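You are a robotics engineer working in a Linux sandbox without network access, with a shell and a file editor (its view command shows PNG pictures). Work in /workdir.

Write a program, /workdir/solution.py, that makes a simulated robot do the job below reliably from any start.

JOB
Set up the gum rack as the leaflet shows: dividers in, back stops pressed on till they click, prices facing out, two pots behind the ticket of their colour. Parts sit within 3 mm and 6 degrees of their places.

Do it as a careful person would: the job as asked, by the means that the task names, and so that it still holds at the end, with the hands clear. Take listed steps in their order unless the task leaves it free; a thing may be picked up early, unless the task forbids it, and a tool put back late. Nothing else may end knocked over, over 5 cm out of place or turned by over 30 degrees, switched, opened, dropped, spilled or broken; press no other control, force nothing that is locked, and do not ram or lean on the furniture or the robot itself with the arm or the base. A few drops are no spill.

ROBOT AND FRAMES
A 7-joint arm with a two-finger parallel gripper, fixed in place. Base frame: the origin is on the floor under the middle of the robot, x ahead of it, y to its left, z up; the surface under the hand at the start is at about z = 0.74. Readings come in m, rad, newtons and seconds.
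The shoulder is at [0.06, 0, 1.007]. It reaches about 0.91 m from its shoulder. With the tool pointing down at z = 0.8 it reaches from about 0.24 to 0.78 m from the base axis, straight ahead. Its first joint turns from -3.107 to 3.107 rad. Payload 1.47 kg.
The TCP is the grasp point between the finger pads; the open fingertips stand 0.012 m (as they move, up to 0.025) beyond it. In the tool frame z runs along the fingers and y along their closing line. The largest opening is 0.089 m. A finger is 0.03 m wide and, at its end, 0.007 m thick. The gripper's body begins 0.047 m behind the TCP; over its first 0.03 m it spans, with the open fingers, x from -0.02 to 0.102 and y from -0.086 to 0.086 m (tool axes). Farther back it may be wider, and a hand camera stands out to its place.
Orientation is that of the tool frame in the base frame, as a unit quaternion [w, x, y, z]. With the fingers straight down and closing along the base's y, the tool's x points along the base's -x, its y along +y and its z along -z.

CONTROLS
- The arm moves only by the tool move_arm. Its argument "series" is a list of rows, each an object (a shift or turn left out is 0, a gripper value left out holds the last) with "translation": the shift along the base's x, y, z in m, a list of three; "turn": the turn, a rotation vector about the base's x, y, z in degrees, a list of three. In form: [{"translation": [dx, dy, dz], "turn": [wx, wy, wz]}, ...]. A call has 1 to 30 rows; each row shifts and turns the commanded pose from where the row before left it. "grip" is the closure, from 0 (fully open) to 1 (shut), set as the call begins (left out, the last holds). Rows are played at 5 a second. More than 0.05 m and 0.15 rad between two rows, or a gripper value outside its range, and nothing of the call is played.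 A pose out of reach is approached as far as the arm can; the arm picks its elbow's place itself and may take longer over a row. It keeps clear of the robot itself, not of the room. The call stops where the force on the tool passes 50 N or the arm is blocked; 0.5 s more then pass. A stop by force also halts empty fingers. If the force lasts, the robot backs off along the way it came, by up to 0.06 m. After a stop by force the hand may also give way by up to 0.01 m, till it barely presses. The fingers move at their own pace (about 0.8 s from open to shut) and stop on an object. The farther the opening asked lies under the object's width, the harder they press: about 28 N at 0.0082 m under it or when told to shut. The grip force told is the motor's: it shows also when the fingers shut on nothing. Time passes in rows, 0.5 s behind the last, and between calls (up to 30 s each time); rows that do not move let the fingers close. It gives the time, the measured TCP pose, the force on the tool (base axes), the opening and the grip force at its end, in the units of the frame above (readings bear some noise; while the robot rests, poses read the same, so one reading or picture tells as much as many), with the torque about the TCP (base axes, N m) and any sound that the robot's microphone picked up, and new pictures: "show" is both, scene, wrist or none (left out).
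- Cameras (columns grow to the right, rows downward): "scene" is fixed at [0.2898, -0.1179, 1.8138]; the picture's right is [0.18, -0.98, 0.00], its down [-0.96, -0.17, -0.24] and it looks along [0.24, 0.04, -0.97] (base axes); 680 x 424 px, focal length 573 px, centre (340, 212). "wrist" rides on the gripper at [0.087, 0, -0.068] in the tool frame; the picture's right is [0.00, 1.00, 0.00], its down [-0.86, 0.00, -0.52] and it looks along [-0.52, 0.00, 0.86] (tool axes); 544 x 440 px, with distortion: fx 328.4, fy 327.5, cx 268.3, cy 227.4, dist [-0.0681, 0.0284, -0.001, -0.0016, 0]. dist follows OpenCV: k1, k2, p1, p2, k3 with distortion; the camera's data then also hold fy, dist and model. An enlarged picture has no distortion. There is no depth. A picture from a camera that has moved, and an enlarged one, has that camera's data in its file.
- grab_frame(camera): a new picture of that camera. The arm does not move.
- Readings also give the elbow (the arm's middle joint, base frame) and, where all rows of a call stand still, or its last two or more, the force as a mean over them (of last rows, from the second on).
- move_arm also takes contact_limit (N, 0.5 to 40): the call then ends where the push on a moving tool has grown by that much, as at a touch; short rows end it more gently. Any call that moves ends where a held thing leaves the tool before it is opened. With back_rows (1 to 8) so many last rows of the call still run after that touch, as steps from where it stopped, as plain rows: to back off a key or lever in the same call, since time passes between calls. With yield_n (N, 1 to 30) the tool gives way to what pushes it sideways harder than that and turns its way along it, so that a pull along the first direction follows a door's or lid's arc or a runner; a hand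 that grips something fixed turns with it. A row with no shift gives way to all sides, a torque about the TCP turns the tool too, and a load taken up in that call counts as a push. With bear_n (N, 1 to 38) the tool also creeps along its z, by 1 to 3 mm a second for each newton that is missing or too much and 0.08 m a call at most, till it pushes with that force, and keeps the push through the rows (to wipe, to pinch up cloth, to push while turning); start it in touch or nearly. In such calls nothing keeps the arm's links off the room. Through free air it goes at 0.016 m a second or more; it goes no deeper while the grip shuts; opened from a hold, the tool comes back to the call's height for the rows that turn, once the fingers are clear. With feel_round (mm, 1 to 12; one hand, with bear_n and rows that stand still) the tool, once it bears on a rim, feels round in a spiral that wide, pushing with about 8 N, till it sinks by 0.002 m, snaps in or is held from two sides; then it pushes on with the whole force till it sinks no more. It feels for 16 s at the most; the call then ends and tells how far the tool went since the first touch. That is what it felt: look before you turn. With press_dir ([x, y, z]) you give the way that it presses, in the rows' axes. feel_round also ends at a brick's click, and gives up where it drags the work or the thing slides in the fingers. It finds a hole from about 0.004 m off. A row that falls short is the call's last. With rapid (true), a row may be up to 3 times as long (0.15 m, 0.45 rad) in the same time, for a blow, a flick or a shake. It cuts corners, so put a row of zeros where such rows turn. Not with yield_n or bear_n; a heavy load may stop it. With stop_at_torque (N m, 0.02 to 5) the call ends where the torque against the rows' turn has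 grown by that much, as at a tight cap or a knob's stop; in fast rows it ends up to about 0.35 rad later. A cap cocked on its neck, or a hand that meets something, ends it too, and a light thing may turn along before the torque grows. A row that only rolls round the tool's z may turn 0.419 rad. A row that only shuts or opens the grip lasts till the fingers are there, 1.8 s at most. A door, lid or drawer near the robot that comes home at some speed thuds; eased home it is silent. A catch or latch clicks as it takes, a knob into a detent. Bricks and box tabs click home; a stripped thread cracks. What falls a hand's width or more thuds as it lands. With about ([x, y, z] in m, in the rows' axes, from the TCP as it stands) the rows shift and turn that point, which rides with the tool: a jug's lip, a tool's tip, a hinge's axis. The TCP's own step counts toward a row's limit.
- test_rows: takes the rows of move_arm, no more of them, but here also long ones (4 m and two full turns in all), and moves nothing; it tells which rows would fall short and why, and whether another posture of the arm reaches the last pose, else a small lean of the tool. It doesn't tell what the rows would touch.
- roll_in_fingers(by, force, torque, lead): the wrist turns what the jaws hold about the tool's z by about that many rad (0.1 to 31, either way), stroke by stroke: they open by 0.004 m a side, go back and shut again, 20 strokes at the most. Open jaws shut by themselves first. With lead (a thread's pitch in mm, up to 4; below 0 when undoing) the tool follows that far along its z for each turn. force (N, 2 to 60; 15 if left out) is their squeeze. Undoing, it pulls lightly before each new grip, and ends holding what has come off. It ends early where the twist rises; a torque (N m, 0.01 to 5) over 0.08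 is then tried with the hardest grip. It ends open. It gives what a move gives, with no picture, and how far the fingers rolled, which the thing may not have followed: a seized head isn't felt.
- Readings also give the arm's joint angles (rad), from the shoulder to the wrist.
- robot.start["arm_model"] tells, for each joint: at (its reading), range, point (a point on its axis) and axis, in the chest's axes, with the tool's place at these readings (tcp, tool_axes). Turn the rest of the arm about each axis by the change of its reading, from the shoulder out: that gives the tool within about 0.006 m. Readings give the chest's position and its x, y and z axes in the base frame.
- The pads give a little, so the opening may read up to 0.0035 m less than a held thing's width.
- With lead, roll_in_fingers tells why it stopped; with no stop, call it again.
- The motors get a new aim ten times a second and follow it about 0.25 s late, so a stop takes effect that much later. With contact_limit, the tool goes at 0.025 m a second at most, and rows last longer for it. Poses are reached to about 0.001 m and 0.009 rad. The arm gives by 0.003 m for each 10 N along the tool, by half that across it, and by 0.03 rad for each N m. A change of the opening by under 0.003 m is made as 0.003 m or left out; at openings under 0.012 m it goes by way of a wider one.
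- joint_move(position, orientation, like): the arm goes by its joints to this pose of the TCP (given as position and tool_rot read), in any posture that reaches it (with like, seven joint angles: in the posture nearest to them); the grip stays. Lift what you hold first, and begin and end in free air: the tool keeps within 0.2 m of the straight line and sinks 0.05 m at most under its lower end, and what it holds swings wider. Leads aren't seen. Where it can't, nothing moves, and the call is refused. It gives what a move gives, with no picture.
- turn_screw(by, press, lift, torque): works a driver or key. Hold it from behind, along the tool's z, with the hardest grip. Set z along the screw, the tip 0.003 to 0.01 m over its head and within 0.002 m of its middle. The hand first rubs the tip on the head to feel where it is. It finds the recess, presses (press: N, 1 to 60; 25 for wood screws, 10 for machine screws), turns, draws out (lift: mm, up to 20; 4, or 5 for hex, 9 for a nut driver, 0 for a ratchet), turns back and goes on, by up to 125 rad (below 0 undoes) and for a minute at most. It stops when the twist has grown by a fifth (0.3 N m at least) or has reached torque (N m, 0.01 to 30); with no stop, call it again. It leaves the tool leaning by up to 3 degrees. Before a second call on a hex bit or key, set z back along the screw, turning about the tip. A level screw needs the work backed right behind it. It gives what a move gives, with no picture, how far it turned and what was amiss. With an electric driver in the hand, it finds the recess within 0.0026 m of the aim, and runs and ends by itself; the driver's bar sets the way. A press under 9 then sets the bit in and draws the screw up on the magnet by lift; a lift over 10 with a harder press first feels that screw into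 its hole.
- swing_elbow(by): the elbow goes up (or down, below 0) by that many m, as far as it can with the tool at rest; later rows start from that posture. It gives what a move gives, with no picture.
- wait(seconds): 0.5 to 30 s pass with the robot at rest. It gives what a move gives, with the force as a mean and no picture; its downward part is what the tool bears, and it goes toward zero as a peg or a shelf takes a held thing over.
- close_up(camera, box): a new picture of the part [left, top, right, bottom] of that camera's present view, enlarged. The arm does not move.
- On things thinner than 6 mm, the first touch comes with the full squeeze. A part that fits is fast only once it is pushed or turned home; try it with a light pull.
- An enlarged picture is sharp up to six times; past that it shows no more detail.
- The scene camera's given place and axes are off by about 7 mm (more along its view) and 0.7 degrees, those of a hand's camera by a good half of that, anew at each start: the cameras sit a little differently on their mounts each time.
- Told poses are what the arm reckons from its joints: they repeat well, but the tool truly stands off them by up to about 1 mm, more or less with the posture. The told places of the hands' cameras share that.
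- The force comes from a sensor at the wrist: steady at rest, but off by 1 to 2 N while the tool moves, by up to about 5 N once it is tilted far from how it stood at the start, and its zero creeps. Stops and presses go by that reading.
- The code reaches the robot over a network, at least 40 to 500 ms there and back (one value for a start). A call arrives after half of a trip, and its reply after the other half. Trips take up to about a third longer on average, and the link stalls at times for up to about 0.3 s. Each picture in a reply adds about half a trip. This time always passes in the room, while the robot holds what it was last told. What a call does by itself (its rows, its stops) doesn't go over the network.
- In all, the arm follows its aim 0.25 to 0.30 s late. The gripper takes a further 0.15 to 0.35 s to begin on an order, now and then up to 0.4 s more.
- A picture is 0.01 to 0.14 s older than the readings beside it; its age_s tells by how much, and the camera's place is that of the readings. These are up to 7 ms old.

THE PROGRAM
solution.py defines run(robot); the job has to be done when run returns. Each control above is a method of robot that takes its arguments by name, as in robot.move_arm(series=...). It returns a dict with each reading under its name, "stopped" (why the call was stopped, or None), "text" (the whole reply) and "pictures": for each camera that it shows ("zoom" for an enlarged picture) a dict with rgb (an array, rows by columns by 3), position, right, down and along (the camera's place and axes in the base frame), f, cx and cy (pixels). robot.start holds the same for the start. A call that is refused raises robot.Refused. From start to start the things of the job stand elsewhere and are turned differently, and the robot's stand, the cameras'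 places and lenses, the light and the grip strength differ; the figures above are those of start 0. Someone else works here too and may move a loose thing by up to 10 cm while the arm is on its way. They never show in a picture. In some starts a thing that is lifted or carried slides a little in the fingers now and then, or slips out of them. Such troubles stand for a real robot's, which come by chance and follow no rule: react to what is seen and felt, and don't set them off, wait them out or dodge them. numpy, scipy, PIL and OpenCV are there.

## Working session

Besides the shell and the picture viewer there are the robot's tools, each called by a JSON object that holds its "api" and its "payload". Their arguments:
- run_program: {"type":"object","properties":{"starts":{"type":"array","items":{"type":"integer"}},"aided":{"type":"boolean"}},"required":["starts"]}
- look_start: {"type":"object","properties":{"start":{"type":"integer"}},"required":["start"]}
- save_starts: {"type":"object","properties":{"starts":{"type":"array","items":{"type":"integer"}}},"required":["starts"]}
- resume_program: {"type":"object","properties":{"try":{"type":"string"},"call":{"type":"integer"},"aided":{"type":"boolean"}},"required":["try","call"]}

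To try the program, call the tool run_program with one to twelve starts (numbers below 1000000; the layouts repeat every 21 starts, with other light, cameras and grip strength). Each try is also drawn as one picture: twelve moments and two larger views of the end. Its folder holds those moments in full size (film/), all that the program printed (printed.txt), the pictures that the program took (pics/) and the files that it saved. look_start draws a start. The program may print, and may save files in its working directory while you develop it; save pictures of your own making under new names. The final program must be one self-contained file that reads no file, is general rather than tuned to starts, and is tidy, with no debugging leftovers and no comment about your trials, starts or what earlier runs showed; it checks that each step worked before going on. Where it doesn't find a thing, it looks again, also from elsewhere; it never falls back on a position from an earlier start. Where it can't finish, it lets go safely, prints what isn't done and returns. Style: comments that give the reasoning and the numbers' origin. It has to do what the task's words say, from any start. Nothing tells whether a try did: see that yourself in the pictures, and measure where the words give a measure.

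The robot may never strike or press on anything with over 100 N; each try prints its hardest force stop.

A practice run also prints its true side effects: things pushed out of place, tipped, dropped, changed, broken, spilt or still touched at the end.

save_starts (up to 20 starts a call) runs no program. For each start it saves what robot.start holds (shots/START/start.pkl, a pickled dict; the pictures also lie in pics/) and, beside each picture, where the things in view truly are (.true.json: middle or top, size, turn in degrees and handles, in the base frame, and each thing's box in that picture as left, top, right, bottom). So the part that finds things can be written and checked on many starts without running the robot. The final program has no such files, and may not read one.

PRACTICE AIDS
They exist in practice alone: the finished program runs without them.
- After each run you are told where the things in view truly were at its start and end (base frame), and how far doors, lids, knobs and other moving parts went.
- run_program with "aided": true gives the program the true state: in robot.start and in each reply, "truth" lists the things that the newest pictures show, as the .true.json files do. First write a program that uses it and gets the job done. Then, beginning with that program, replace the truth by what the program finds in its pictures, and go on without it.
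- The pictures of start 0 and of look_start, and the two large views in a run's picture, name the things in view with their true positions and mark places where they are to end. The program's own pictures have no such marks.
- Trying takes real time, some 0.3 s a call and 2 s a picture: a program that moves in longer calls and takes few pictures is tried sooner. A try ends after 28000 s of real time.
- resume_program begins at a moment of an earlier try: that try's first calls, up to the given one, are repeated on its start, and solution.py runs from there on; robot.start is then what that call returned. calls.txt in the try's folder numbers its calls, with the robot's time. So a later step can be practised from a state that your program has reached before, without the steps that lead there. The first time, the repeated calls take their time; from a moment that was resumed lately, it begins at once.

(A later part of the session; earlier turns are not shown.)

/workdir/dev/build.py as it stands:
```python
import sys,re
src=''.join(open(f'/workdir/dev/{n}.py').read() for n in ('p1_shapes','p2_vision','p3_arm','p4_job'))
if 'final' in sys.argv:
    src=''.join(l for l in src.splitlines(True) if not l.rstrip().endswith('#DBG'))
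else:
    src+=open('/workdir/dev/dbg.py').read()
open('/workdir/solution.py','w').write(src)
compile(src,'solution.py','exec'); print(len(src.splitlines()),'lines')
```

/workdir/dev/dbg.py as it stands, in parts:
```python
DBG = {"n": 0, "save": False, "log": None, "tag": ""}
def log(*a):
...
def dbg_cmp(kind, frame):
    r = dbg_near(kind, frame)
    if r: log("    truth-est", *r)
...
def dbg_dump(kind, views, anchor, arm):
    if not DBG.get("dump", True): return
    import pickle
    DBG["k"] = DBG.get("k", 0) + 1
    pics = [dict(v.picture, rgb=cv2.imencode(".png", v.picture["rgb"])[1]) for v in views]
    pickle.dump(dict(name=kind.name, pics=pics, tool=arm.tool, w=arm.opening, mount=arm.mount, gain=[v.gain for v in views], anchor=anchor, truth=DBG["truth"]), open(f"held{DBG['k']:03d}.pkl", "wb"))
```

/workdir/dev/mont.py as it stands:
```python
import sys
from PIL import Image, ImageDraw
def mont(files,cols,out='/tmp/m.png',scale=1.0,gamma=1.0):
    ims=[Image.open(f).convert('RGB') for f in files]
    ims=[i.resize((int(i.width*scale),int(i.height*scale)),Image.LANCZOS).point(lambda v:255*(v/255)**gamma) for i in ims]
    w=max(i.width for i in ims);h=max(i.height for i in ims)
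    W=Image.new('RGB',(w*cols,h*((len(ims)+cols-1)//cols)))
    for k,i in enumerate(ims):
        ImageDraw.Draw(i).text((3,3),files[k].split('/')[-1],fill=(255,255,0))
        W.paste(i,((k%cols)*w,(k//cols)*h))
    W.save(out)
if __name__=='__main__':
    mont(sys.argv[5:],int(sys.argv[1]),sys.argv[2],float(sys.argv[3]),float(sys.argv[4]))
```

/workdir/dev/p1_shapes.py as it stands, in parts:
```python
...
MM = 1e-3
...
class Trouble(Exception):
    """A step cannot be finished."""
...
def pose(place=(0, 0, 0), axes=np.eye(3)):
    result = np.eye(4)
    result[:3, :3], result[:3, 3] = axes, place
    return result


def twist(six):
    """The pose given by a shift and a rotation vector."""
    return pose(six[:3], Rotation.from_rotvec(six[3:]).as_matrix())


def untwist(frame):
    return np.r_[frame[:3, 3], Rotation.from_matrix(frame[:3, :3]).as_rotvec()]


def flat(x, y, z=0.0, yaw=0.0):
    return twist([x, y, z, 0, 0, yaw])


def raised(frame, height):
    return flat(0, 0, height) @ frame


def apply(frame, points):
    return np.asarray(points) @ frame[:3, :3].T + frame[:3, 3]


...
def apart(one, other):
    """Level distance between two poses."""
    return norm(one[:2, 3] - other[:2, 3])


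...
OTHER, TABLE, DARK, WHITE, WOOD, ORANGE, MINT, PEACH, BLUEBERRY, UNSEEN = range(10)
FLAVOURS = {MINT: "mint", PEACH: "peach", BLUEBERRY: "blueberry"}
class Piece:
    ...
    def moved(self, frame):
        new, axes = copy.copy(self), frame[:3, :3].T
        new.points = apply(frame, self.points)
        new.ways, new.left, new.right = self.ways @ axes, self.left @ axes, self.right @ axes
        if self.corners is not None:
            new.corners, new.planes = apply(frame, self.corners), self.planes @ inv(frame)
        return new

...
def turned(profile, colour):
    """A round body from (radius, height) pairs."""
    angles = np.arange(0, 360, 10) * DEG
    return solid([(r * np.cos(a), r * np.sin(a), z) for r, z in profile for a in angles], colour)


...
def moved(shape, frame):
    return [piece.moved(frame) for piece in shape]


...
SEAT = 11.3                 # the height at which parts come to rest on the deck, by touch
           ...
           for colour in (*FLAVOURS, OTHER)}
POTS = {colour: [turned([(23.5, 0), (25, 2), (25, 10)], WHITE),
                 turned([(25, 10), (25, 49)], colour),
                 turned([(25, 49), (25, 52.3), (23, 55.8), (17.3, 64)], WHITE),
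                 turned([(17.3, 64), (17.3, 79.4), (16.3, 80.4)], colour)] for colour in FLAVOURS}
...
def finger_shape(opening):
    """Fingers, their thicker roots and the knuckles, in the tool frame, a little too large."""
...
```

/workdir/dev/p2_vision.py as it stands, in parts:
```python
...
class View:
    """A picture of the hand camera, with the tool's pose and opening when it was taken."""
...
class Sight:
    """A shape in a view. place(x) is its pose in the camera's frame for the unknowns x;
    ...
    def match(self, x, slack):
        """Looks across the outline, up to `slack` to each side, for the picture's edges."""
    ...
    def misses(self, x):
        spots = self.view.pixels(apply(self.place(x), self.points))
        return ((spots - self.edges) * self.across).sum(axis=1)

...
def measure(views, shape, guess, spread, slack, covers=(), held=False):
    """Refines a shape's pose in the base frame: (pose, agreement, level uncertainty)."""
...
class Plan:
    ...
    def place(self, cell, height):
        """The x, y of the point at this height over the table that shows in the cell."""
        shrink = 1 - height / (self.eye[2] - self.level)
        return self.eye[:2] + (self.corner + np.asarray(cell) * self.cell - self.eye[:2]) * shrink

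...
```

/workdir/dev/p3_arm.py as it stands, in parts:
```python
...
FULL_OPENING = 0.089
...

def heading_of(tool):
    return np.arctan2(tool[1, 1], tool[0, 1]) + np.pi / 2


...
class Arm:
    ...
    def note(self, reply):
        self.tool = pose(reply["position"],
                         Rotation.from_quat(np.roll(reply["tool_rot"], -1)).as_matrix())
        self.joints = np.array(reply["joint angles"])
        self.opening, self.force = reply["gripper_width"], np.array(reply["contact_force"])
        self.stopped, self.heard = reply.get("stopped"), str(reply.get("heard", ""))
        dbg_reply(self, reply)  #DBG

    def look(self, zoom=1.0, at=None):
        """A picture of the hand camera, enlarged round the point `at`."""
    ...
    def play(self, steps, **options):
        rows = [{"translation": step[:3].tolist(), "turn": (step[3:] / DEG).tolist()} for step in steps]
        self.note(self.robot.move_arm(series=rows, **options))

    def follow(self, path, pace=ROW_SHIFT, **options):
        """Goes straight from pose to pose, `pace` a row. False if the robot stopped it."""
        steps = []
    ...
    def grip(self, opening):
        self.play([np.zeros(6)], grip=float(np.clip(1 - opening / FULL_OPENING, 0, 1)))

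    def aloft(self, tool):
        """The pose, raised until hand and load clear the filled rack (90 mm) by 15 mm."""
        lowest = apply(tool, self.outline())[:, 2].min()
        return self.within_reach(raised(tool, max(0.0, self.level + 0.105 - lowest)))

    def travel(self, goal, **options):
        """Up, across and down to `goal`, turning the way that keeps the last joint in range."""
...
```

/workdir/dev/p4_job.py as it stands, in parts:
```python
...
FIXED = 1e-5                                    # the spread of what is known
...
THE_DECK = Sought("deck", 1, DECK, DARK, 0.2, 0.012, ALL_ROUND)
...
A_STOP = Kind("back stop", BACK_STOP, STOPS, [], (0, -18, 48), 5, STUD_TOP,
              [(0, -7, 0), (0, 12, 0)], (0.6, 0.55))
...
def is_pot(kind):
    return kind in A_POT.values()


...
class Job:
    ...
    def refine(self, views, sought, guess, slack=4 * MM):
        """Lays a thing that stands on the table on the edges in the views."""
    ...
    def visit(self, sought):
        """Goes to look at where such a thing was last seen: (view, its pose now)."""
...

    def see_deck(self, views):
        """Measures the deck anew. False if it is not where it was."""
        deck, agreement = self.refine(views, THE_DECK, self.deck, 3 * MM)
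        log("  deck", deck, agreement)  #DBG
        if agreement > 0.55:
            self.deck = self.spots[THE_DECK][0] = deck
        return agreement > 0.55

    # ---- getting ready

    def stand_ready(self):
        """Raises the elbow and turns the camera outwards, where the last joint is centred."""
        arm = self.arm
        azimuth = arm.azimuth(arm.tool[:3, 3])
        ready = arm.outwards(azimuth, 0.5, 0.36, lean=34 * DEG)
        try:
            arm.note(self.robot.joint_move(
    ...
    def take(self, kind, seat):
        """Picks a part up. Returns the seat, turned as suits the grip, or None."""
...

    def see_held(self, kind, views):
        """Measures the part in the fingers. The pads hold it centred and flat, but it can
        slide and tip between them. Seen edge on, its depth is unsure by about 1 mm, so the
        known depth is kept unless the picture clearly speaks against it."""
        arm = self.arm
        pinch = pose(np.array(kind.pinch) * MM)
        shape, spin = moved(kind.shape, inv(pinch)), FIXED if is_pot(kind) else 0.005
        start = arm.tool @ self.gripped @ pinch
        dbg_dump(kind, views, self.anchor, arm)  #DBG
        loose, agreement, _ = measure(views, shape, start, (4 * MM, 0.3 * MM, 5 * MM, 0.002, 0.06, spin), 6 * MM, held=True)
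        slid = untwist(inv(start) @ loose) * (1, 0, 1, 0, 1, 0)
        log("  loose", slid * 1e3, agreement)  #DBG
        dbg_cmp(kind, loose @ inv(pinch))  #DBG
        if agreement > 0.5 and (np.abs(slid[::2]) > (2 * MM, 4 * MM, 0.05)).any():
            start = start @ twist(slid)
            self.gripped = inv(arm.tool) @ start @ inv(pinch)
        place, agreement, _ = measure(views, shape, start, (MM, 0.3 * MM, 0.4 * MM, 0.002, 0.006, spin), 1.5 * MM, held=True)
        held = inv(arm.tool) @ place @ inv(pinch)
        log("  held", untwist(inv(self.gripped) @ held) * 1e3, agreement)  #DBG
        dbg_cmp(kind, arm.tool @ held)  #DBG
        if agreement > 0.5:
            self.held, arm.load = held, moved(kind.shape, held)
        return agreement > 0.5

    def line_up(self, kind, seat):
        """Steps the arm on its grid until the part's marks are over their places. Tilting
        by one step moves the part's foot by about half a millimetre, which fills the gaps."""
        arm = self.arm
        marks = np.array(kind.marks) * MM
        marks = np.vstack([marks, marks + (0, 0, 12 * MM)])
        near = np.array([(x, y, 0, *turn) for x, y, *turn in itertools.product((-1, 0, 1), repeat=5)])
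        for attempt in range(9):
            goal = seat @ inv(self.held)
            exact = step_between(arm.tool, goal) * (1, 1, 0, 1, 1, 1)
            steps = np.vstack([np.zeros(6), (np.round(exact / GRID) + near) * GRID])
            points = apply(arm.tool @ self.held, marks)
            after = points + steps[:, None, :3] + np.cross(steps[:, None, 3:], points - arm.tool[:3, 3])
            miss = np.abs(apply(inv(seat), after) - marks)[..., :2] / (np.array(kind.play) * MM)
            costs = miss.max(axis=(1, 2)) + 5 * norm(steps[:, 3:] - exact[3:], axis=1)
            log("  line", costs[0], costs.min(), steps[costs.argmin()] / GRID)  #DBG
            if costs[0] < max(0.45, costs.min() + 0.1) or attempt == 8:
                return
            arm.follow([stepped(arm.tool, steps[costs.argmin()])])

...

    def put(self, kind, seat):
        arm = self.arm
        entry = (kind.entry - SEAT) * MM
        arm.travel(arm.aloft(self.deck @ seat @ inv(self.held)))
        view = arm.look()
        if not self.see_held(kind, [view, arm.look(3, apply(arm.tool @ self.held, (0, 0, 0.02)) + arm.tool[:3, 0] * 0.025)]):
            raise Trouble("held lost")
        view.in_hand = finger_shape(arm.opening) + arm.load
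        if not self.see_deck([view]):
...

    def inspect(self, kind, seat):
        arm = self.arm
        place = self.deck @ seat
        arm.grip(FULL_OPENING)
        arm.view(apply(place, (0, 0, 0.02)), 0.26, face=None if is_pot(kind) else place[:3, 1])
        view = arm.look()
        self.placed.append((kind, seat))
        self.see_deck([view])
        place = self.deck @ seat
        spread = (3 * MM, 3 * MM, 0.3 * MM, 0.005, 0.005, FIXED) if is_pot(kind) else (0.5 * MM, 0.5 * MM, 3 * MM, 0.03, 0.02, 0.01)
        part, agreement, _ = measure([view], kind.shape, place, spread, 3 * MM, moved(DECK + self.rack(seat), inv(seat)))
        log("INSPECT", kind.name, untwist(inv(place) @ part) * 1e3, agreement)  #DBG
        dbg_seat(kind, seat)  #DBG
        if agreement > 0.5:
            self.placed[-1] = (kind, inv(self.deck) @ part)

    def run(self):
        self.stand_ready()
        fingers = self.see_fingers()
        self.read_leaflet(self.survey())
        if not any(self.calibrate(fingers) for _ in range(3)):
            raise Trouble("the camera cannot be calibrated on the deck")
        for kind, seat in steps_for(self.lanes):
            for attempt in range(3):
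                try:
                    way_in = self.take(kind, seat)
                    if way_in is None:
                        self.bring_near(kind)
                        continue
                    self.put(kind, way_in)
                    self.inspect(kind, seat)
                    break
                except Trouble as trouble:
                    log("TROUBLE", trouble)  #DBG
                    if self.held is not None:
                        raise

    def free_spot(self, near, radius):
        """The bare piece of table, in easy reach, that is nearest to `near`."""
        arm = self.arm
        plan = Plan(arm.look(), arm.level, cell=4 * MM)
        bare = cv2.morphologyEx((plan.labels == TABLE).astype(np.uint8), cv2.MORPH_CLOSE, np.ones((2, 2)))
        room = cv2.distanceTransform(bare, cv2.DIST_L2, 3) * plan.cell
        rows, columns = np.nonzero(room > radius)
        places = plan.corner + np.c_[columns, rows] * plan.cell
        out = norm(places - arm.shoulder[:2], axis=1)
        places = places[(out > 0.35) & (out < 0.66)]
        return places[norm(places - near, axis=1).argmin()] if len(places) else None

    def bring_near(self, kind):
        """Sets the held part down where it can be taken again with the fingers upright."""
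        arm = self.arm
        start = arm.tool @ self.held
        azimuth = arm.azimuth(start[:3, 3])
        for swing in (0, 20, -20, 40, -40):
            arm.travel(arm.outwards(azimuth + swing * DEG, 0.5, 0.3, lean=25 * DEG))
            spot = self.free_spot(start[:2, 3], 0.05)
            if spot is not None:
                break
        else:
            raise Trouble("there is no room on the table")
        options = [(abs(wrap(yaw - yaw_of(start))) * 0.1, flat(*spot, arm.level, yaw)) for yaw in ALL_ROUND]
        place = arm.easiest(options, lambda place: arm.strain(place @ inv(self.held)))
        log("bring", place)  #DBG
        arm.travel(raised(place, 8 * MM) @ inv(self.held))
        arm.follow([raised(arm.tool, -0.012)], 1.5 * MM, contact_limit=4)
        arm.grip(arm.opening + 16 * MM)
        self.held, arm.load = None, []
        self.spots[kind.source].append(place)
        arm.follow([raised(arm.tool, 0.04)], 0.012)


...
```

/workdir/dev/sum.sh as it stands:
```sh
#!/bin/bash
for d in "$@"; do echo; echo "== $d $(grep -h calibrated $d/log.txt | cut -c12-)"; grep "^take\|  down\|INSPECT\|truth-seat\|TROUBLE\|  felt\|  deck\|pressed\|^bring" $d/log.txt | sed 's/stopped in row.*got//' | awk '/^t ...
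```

View /workdir/runs/010_start0/fit218.jpg

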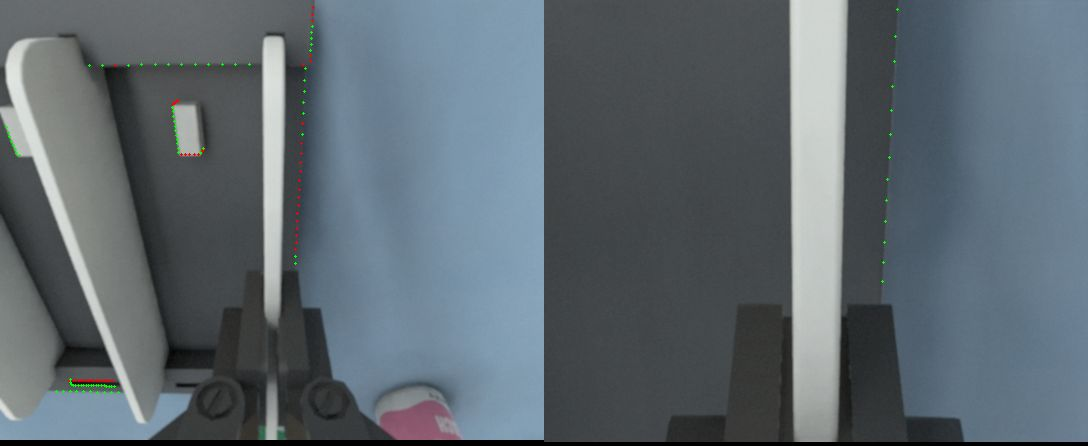

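View /workdir/runs/010_start6/film.png

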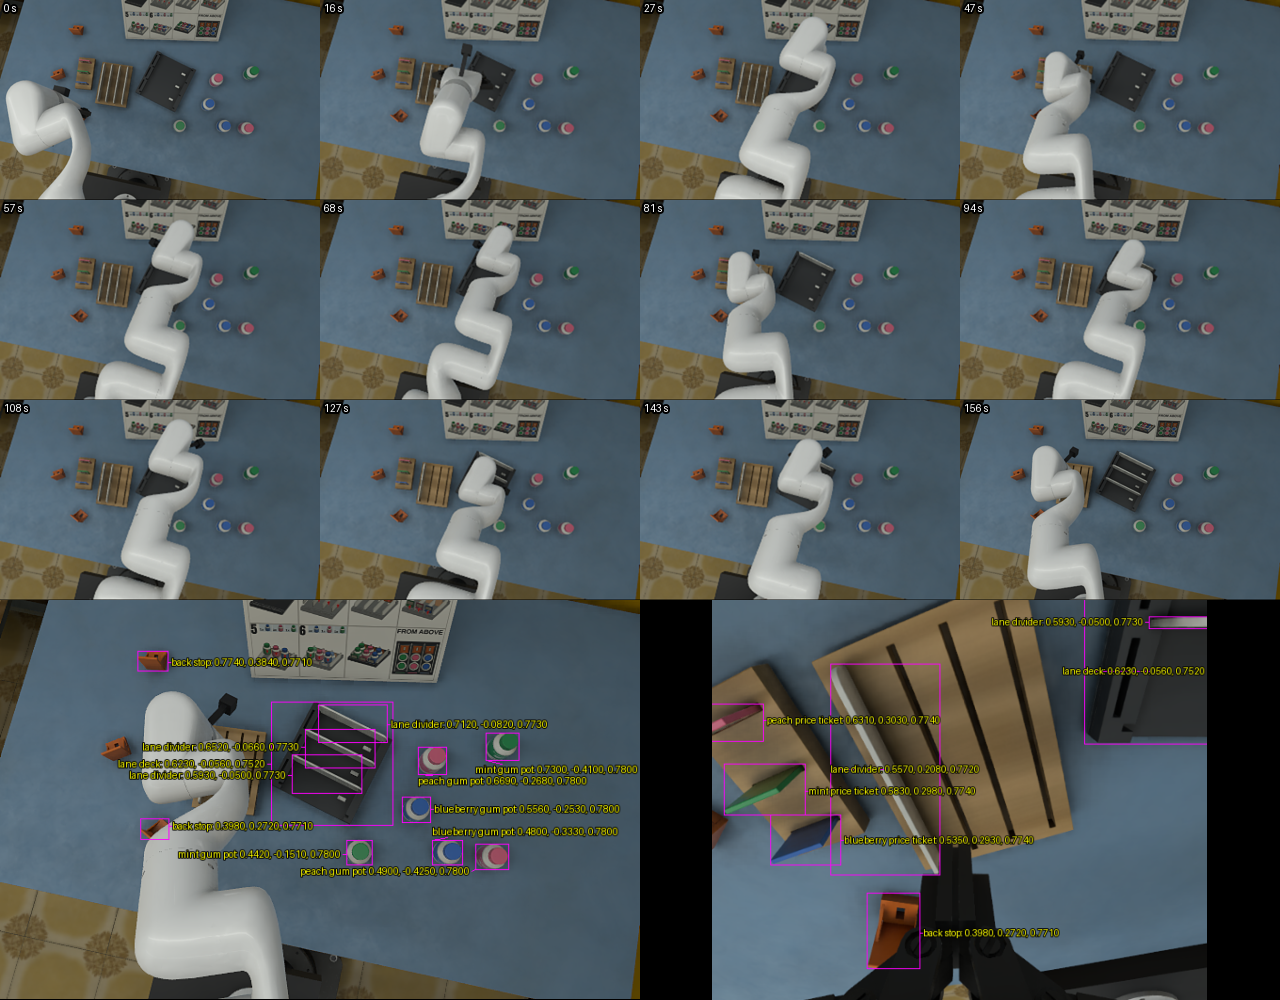

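```bash
cd /workdir; export OMP_NUM_THREADS=1 OPENBLAS_NUM_THREADS=1; cat dev/tv.py; for d in runs/010_start{0,1,3,6,7,8}; do awk '/^take/{k=$2" "$3} /^  loose/{l=$0; getline; t=$0; printf "%s | %s | %s\n",k,l,t}' $d/log.txt; done > /tmp/loose.txt; python3 - <<'E'
import re,numpy as np,collections
D=collections.defaultdict(list)
for l in open('/tmp/loose.txt'):
    k,a,b=l.split('|')
    k='pot' if 'pot' in k else 'ticket' if 'ticket' in k else k.split()[0]
    v=[float(x) for x in re.findall(r'-?\d+\.\d+',a)]
    t=[float(x) for x in re.findall(r'-?\d+\.\d+',b)]
    D[k].append(v[:7]+t[:3])
np.set_printoptions(precision=1,suppress=True,linewidth=150)
for k,v in D.items():
    v=np.array(v); print(k,len(v)); print(' cols x z pitch agr | tx ty tz'); v=v[:,[0,2,4,6,7,8,9]]
    for p in (0,10,50,90,100): print(' ',p,np.percentile(v,p,axis=0))
E
```

```text
exec(open('p1_shapes.py').read()+open('p2_vision.py').read()+open('dbg.py').read())
import pickle,glob,time
NOM=pose([0.0867,0,-0.0679],Rotation.from_matrix([[0,-.8561,-.5168],[1,0,0],[0,-.5168,.8561]]).as_matrix())
def mk(s,gain=None,m=NOM):
    tool=pose(s['pos'],Rotation.from_quat(np.roll(s['rot'],-1)).as_matrix()); g=table_gain(s['pic']['rgb'])
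    return View(s['pic'],tool,s['w'],m,g if g is not None else gain)
divider 46
 cols x z pitch agr | tx ty tz
  0 [ -0.5  -2.  -14.3   1.   -1.2  -1.3  -1.4]
  10 [ -0.4   0.  -11.4   1.   -0.9  -1.   -1.2]
  50 [-0.   1.1 -6.4  1.  -0.1 -0.1 -0.1]
  90 [ 0.6  1.6 -0.4  1.   0.6  0.4  0.8]
  100 [0.8 1.9 5.2 1.  0.8 0.7 1.4]
back 14
 cols x z pitch agr | tx ty tz
  0 [ -1.3  -0.3 -10.7   0.7 -63.3  -1.5 -93.9]
  10 [ -0.9   0.1  -9.9   0.7 -61.6  -1.  -68.6]
  50 [-0.4  0.5 -4.2  0.8  0.2 -0.5  1. ]
  90 [0.3 1.3 7.6 1.  1.  0.4 1.3]
  100 [ 0.6  1.5 10.5  1.   1.4  0.7  1.5]
ticket 18
 cols x z pitch agr | tx ty tz
  0 [ -2.4  -3.5 -23.9   0.9  -3.2  -1.3  -6.8]
  10 [ -2.    0.1 -12.7   0.9  -1.7  -1.   -4.1]
  50 [ 1.   3.   3.3  1.  -0.8 -0.5 -2.1]
  90 [ 1.9  4.2 19.7  1.   2.5  0.3  0.4]
  100 [ 3.5  5.8 40.4  1.   3.   0.5  4.7]
pot 36
 cols x z pitch agr | tx ty tz
  0 [ -0.9  -1.6 -13.7   0.8  -3.1  -1.2  -2.8]
  10 [-0.4 -0.5 -5.4  0.8 -2.3 -0.9 -1.7]
  50 [ 1.8  1.3 22.5  0.9 -1.5 -0.4 -0.5]
  90 [ 3.   2.1 37.5  0.9  0.1  0.   1. ]
  100 [ 3.6  3.2 42.7  1.   0.5  0.7  2.7]
```

```bash
cd /workdir; grep -n -B1 -A1 "^  loose" runs/010_start7/log.txt | grep -v "^--" | sed -n '43,75p' | cut -c1-150
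```

```text
1039-   fit 338 [-1.80 -0.24 -3.49 0.60 29.60 2.22] sd [1.52 0.09 2.29 1.64 29.07 4.17] agree 0.99 [50, 50]
1040:  loose [-1.80 -0.00 -3.49 0.00 29.60 0.00] 0.99
1041-    truth-est [2.35 0.48 4.66] -26.00 -25.60 0
1048-   fit 341 [1.78 0.08 3.06 -0.12 9.55 -2.29] sd [1.32 0.08 1.84 1.55 23.58 3.70] agree 1.00 [51, 51]
1049:  loose [1.78 0.00 3.06 -0.00 9.55 -0.00] 1.00
1050-    truth-est [-1.46 -1.27 -0.97] -25.00 -25.40 0
1140-   fit 366 [0.87 0.07 2.65 -0.35 3.90 -2.61] sd [1.32 0.08 1.85 1.53 23.97 3.70] agree 0.98 [51, 51]
1141:  loose [0.87 0.00 2.65 -0.00 3.90 -0.00] 0.98
1142-    truth-est [-1.15 -0.62 -1.38] -26.00 -25.80 0
1149-   fit 369 [1.17 0.08 2.85 -0.17 12.22 -2.42] sd [1.32 0.08 1.84 1.52 23.18 3.68] agree 1.00 [51, 51]
1150:  loose [1.17 0.00 2.85 -0.00 12.22 -0.00] 1.00
1151-    truth-est [-1.39 -0.96 -1.79] -25.00 -25.20 0
1246-   fit 396 [1.82 0.11 3.30 -0.28 -1.04 -4.15] sd [1.29 0.09 1.81 1.52 21.81 3.68] agree 0.94 [52, 52]
1247:  loose [1.82 0.00 3.30 -0.00 -1.04 -0.00] 0.94
1248-    truth-est [-1.64 -0.04 -1.78] -25.00 -25.60 0
1255-   fit 399 [1.54 0.04 2.71 -0.14 0.88 -1.90] sd [1.29 0.08 1.81 1.49 21.87 3.65] agree 1.00 [52, 52]
1256:  loose [1.54 0.00 2.71 -0.00 0.88 -0.00] 1.00
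1257-    truth-est [-0.54 -1.16 -1.40] -25.00 -25.10 0
1312-   fit 407 [2.60 0.16 1.82 1.46 32.60 -0.00] sd [0.24 0.07 0.16 1.33 3.13 0.01] agree 0.90 [145, 101]
1313:  loose [2.60 0.00 1.82 0.00 32.60 -0.00] 0.90
1314-    truth-est [-1.71 -0.54 -1.18] 41.00 64.60 1
1321-   fit 410 [0.34 0.25 0.23 1.32 3.81 0.00] sd [0.23 0.07 0.16 1.32 3.07 0.01] agree 0.93 [147, 103]
1322:  loose [0.34 0.00 0.23 0.00 3.81 0.00] 0.93
1323-    truth-est [-1.42 -1.07 -0.33] 41.00 64.60 2
1364-   fit 418 [3.44 -0.00 1.73 -2.32 42.73 0.00] sd [0.24 0.07 0.17 1.36 3.20 0.01] agree 0.92 [149, 103]
1365:  loose [3.44 -0.00 1.73 -0.00 42.73 0.00] 0.92
1366-    truth-est [-2.11 -0.84 -1.16] 96.00 64.50 0
1373-   fit 421 [-0.42 0.01 -0.28 -2.15 -5.13 0.00] sd [0.22 0.07 0.16 1.32 3.07 0.01] agree 0.94 [153, 107]
1374:  loose [-0.42 0.00 -0.28 -0.00 -5.13 0.00] 0.94
1375-    truth-est [-1.62 -0.00 -0.41] 96.00 64.40 3
1421-   fit 429 [1.92 0.28 1.45 0.73 23.17 0.00] sd [0.23 0.07 0.16 1.40 3.23 0.01] agree 0.89 [149, 105]
1422:  loose [1.92 0.00 1.45 0.00 23.17 0.00] 0.89
1423-    truth-est [-1.61 -0.60 0.21] 148.00 64.20 0
```

```bash
cd /workdir; python3 dev/mont.py 1 /tmp/m.png 1 1 runs/010_start7/fit338.jpg runs/010_start7/fit341.jpg runs/010_start7/fit418.jpg
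```

```text
(no output)
```

View /tmp/m.png

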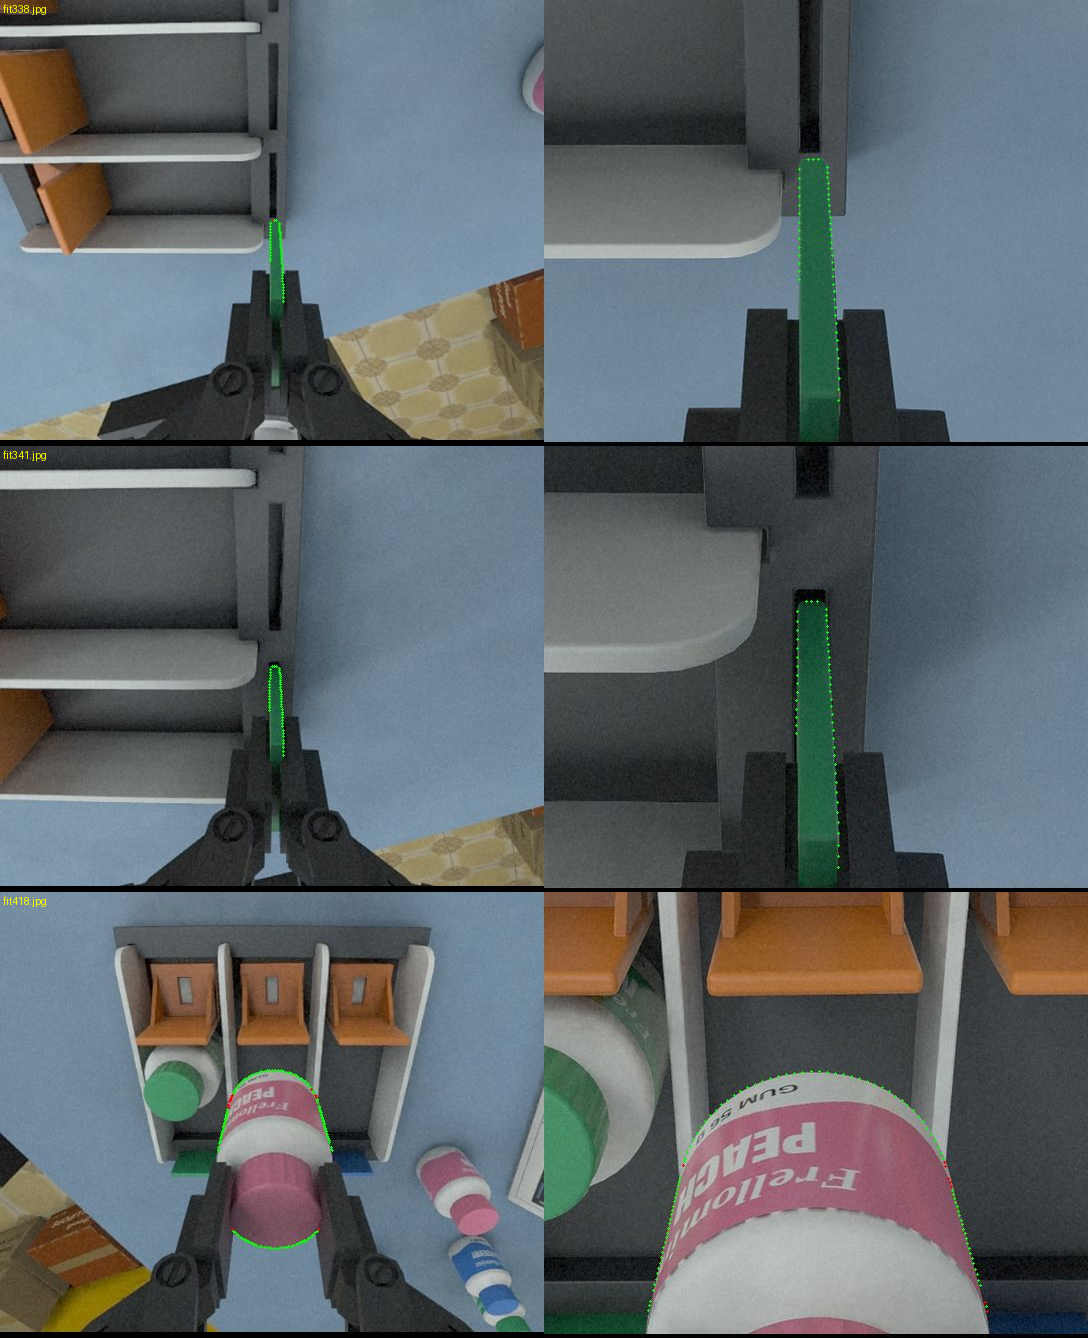

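```bash
cd /workdir/dev; export OMP_NUM_THREADS=1 OPENBLAS_NUM_THREADS=1; cat > t3.py <<'E'
exec(open('tv.py').read())
np.set_printoptions(precision=2,suppress=True,linewidth=150)
def load(pattern,key):
    out=[]
    for f in sorted(glob.glob(pattern)):
        d=pickle.load(open(f,'rb'))
        if key in d['name']:
            vs=[View(dict(p,rgb=cv2.imdecode(p['rgb'],1)),d['tool'],d['w'],d['mount'],g) for p,g in zip(d['pics'],d['gain'])]
            out.append((f,d,vs))
    return out
if __name__=='__main__':
  L=load('../runs/010_start*/held*.pkl','pot')
  col={v:k for k,v in FLAVOURS.items()}
  # residuals by region with the anchor pose
  import collections
  R=collections.defaultdict(list)
  for f,d,vs in L:
    c=col[d['name'].split()[0]]; g=d['tool']@d['anchor']
    for i,v in enumerate(vs):
        s=Sight(v,POTS[c],lambda x,st=inv(v.camera)@g: st@twist(x),moved(finger_shape(v.opening),inv(g)@v.tool))
        s.match(np.zeros(6),2*MM); m=-s.misses(np.zeros(6))
        depth=apply(s.place(np.zeros(6)),s.points)[:,2]; m=m*depth/v.focal[0]*1e3
        q=apply(d['anchor'],s.points); 
        for name,sel in (('bottom mid',(s.points[:,2]<.003)&(abs(q[:,1])<.012)),('bottom side',(s.points[:,2]<.003)&(abs(q[:,1])>.016)),('side',(s.points[:,2]>.01)&(s.points[:,2]<.05)),('cap',s.points[:,2]>.07)):
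            if (sel&s.clear).sum()>3: R[name,i].append(np.median(m[sel&s.clear]))
  for k,v in R.items(): print(k,len(v),np.percentile(v,[10,50,90]))
E
python3 t3.py
```

```text
('bottom mid', 0) 34 [-0.37  0.13  0.7 ]
('bottom side', 0) 30 [-0.1   0.17  0.33]
('side', 0) 32 [0.23 0.47 0.64]
('cap', 0) 36 [-0.36  0.06  0.33]
('bottom mid', 1) 34 [-0.72 -0.14  0.27]
('bottom side', 1) 30 [-0.37 -0.04  0.17]
('side', 1) 32 [0.06 0.27 0.47]
('cap', 1) 6 [-0.3   0.13  1.34]
```

```bash
cd /workdir/dev; export OMP_NUM_THREADS=1 OPENBLAS_NUM_THREADS=1; cat > t4.py <<'E'
exec(open('t3.py').read().split("if __name__")[0])
L=load('../runs/010_start*/held*.pkl','pot')[::2]
col={v:k for k,v in FLAVOURS.items()}
for r,rb in ((25,23.5),(25.3,23.5),(25.45,23.5),(25.45,23.2)):
  out=[]
  for f,d,vs in L:
    c=col[d['name'].split()[0]]; pinch=pose((0,0,.0755)); g=d['tool']@d['anchor']@pinch
    sh=moved([turned([(rb, 0), (r, 2), (r, 10)], WHITE),turned([(r, 10), (r, 49)], c),turned([(r, 49), (r, 52.3), (23, 55.8), (17.3, 64)], WHITE),turned([(17.3, 64), (17.3, 79.4), (16.3, 80.4)], c)],inv(pinch))
    p,a,_=measure(vs,sh,g,(4*MM,.3*MM,5*MM,.002,.06,1e-5),6*MM,held=True)
    u=untwist(inv(g)@p)*1e3; out.append([u[0],u[2],u[4],(inv(g)@p@inv(pinch))[0,3]*1e3,a])
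  print(r,rb,np.median(out,axis=0),np.std(out,axis=0))
E
python3 t4.py
```

```text
25 23.5 [ 1.91  1.65 24.93  0.15  0.88] [ 0.92  1.1  14.84  0.57  0.05]
25.3 23.5 [ 0.56  0.5  12.52 -0.46  0.9 ] [ 0.7   0.83 10.42  0.58  0.04]
25.45 23.5 [ 0.14  0.1  10.36 -0.78  0.91] [0.69 0.72 8.57 0.57 0.04]
25.45 23.2 [ 0.14  0.1  10.36 -0.78  0.91] [0.69 0.72 8.57 0.57 0.04]
```

```bash
cd /workdir/dev; export OMP_NUM_THREADS=1 OPENBLAS_NUM_THREADS=1; cat > t4.py <<'E'
exec(open('t3.py').read().split("if __name__")[0])
L=load('../runs/010_start*/held*.pkl','pot')[::2]
col={v:k for k,v in FLAVOURS.items()}
for r,rb,z0,z1 in ((25.4,25,10,49),(25.4,25,9,49),(25.4,25,8,49),(25.4,25,11,49),(25.2,25,10,49),(25.35,25.15,10,49)):
  out=[]
  for f,d,vs in L:
    c=col[d['name'].split()[0]]; pinch=pose((0,0,.0755)); g=d['tool']@d['anchor']@pinch
    sh=moved([turned([(23.5, 0), (rb, 2), (rb, z0)], WHITE),turned([(r, z0), (r, z1)], c),turned([(rb, z1), (rb, 52.3), (23, 55.8), (17.3, 64)], WHITE),turned([(17.3, 64), (17.3, 79.4), (16.3, 80.4)], c)],inv(pinch))
    DBG['save']=(f==L[1][0] and z0==10 and r==25.4); DBG['tag']='/tmp/p'
    p,a,_=measure(vs,sh,g,(4*MM,.3*MM,5*MM,.002,.06,1e-5),6*MM,held=True)
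    u=untwist(inv(g)@p)*1e3; out.append([u[0],u[2],u[4],(inv(g)@p@inv(pinch))[0,3]*1e3,a])
  print(r,rb,z0,z1,np.median(out,axis=0),np.std(out,axis=0))
E
python3 t4.py; ls /tmp/pfit*
```

```text
   fit 2 [0.47 0.01 0.23 -0.21 7.53 -0.00] sd [0.18 0.06 0.14 1.27 2.48 0.01] agree 0.75 [186, 140]
25.4 25 10 49 [-0.17 -0.2  -3.19 -0.23  0.74] [0.72 0.55 7.44 0.63 0.08]
25.4 25 9 49 [-0.16 -0.05 -1.25 -0.18  0.73] [0.73 0.57 7.58 0.62 0.09]
25.4 25 8 49 [-0.16 -0.17 -2.76 -0.13  0.75] [0.69 0.54 7.28 0.61 0.09]
25.4 25 11 49 [-0.19 -0.22 -2.88 -0.23  0.76] [0.8  0.56 8.05 0.64 0.07]
25.2 25 10 49 [ 0.79  0.68 12.61 -0.01  0.9 ] [ 0.66  0.76 10.23  0.6   0.04]
25.35 25.15 10 49 [ 0.25  0.3   6.07 -0.34  0.91] [0.63 0.67 8.11 0.6  0.04]
/tmp/pfit002.jpg
```

```bash
cd /workdir/dev; python3 - <<'E'
import re
def sub(f,a,b):
    s=open(f).read(); assert s.count(a)==1,(f,a,s.count(a)); open(f,'w').write(s.replace(a,b))
def between(f,a,b,new):
    s=open(f).read(); i=s.index(a); j=s.index(b,i); open(f,'w').write(s[:i]+new+s[j:])
sub('p1_shapes.py','''turned([(23.5, 0), (25, 2), (25, 10)], WHITE),
                 turned([(25, 10), (25, 49)], colour),
                 turned([(25, 49), (25, 52.3), (23, 55.8), (17.3, 64)], WHITE),''','''turned([(23.5, 0), (25.2, 2), (25.2, 10)], WHITE),
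                 turned([(25.35, 10), (25.35, 49)], colour),
                 turned([(25.2, 49), (25.2, 52.3), (23, 55.8), (17.3, 64)], WHITE),''')
sub('p3_arm.py','''def heading_of''','''class Slipped(Trouble):
    """The held part has left the fingers."""


def heading_of''')
sub('p3_arm.py','''        self.note(self.robot.move_arm(series=rows, **options))
''','''        self.note(self.robot.move_arm(series=rows, **options))
        if self.load and ("left the tool" in str(self.stopped) or self.opening < 2 * MM):
            raise Slipped("the part slipped out of the fingers")
''')
f='p4_job.py'
between(f,'    def see_deck(self','    # ---- getting ready','''    def see_deck(self, views, least=0.55):
        """Measures the deck anew. False if it is not where it was."""
        deck, agreement = self.refine(views, THE_DECK, self.deck, 3 * MM)
        log("  deck", deck, agreement)  #DBG
        if agreement > least:
            self.deck = self.spots[THE_DECK][0] = deck
        return agreement > least

''')
between(f,'    def see_held(self','    def line_up','''    def see_held(self, kind):
        """Measures the part in the fingers, and returns the views. The pads hold it centred
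        and flat, but it can slide and tip between them. One camera hardly tells depth, so
        the depth that is known is kept until the picture speaks against it."""
        arm = self.arm
        views = [arm.look(), arm.look(3, apply(arm.tool @ self.held, (0, 0, 0.02)) + arm.tool[:3, 0] * 0.025)]
        pinch = pose(np.array(kind.pinch) * MM)
        shape, spin = moved(kind.shape, inv(pinch)), FIXED if is_pot(kind) else 0.005
        dbg_dump(kind, views, self.anchor, arm)  #DBG
        for slack in (3 * MM, 7 * MM, 14 * MM, None):
            start = arm.tool @ self.gripped @ pinch
            place, agreement, _ = measure(views, shape, start, (MM, 0.3 * MM, 0.4 * MM, 0.002, 0.006, spin), 2 * MM, held=True)
            shift = untwist(inv(start) @ place)
            log("  held", shift * 1e3, agreement)  #DBG
            dbg_cmp(kind, place @ inv(pinch))  #DBG
            if agreement > 0.6 and (slack is None or (np.abs(shift[::2]) < (1.5 * MM, 1.5 * MM, 0.025)).all()):
                break
            if slack is None:
                raise Trouble(f"the {kind.name} cannot be made out in the fingers")
            # Things slide down rather than sideways.
            place, agreement, _ = measure(views, shape, start, (MM, 0.3 * MM, 6 * MM, 0.002, 0.06, spin), slack, held=True)
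            log("  SLID", untwist(inv(start) @ place) * 1e3, agreement)  #DBG
            if agreement > 0.6:
                self.gripped = self.gripped @ pinch @ twist(untwist(inv(start) @ place) * (1, 0, 1, 0, 1, 0)) @ inv(pinch)
        self.held = inv(arm.tool) @ place @ inv(pinch)
        arm.load = moved(kind.shape, self.held)
        for view in views:
            view.in_hand = finger_shape(arm.opening) + arm.load
        return views

''')
between(f,'    def put(self','    def inspect','''    def carry(self, kind, seat):
        """Carries the part high over its seat, following the deck if that has been moved."""
        arm = self.arm
        for _ in range(4):
            before = self.deck
            arm.travel(arm.aloft(self.deck @ seat @ inv(self.held)))
            if not self.see_deck(self.see_held(kind)[:1]):
                log("DECK MOVED?")  #DBG
                self.deck = self.visit(THE_DECK)[1]
            elif apart(before @ seat, self.deck @ seat) < 5 * MM:
                return
        raise Trouble("the deck cannot be made out under the hand")

    def lower(self, kind, place):
        """Lowers the part until it touches, slowly where a touch is to be expected."""
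        arm = self.arm
        entry = (kind.entry - SEAT) * MM
        for height, pace in ((entry - 3 * MM, 1.5 * MM), (4 * MM, 4 * MM), (-8 * MM, 1.5 * MM)):
            if not arm.follow([raised(arm.tool, height - self.height(place))], pace, contact_limit=5):
                break
        log("  down", self.height(place) * 1e3, arm.force, arm.stopped, untwist(inv(place) @ arm.tool @ self.held) * 1e3)  #DBG

    def put(self, kind, seat):
        arm = self.arm
        entry = (kind.entry - SEAT) * MM
        self.carry(kind, seat)
        for attempt in range(5):
            arm.follow([raised(self.deck @ seat, entry + 4 * MM) @ inv(self.held)], 0.005, contact_limit=6)
            if not self.see_deck(self.see_held(kind), 0.4):
                self.carry(kind, seat)
                continue
            place = self.deck @ seat
            if self.height(place) < entry + 2 * MM:
                continue
            self.line_up(kind, place)
            self.lower(kind, place)
            if self.height(place) > entry - 4 * MM and not is_pot(kind):
                # It stands on the rim, which tells how deep it is in the fingers.
                if self.height(place) < entry + 6 * MM:
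                    self.gripped = self.held = self.held @ flat(0, 0, entry - self.height(place))
                if attempt == 0:
                    continue
                arm.play([np.zeros(6)] * 5, bear_n=8, feel_round=3, press_dir=[0, 0, -1])
                log("  felt", self.height(place) * 1e3, arm.force, arm.stopped, untwist(inv(place) @ arm.tool @ self.held) * 1e3)  #DBG
            if kind is A_STOP and self.height(place) < entry - 2 * MM:
                for force in (12, 20, 29, 38):
                    arm.play([np.zeros(6)] * 5, bear_n=force)
                    log("  pressed", self.height(place) * 1e3, arm.force, arm.heard)  #DBG
                    if arm.heard:
                        break
            if arm.heard if kind is A_STOP else self.height(place) < 8 * MM:
                break
        else:
            raise Trouble(f"the {kind.name} does not go in")
        self.let_go()

    def let_go(self):
        arm = self.arm
        self.held, arm.load = None, []
        arm.grip(arm.opening + 12 * MM)
        arm.follow([raised(arm.tool, 0.035)], 0.012)

''')
between(f,'            for attempt in range(3):\n                try:','    def free_spot','''            for attempt in range(5):
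                try:
                    way_in = self.take(kind, seat)
                    if way_in is None:
                        self.bring_near(kind)
                        continue
                    self.put(kind, way_in)
                    self.inspect(kind, seat)
                    break
                except Slipped:
                    log("TROUBLE SLIP", kind.name, self.arm.tool @ self.held, self.arm.heard)  #DBG
                    print("slip", kind.name, (self.arm.tool @ self.held)[:3, 3].round(3), self.arm.heard)  #DBG
                    last = self.arm.tool @ self.held
                    self.held, self.arm.load = None, []
                    self.arm.grip(FULL_OPENING)
                    self.arm.view((*last[:2, 3], self.arm.level))
                    dbg_slip(self, kind)  #DBG
                    if not kind.slots:
                        self.spots[kind.source].append(flat(*last[:2, 3], self.arm.level))
                except Trouble as trouble:
                    log("TROUBLE", trouble)  #DBG
                    if self.held is not None:
                        raise
            else:
                raise Trouble(f"the {kind.name} could not be put in")

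''')
sub(f,'(out < 0.66)','(out < 0.62)')
sub(f,'''        arm.grip(arm.opening + 16 * MM)
        self.held, arm.load = None, []
        self.spots[kind.source].append(place)
        arm.follow([raised(arm.tool, 0.04)], 0.012)
''','''        self.spots[kind.source].append(place)
        self.let_go()
''')
open('dbg.py','a').write('''def dbg_slip(job, kind):
    v = job.arm.look(); DBG["s"] = DBG.get("s", 0) + 1
    cv2.imwrite(f"slip{DBG['s']}.png", v.rgb[:, :, ::-1])
    for t in DBG["truth"]:
        if kind.name.split()[-1] in t["name"]: log("  SLIPTRUTH", t["name"], t["centre"], t["yaw"], t.get("tilt"))
''')
E
sed -i 's/\\|^bring"/\\|^bring\\|SLID\\|DECK MOVED"/; s|/^bring/{printf " BRING"}|/^bring/{printf " BRING"} /SLID/{printf " SLID%s,%s,%s",$2,$4,$6} /DECK MOVED/{printf " DECKMOVED"}|' sum.sh
python3 build.py
```

```text
1449 lines
```

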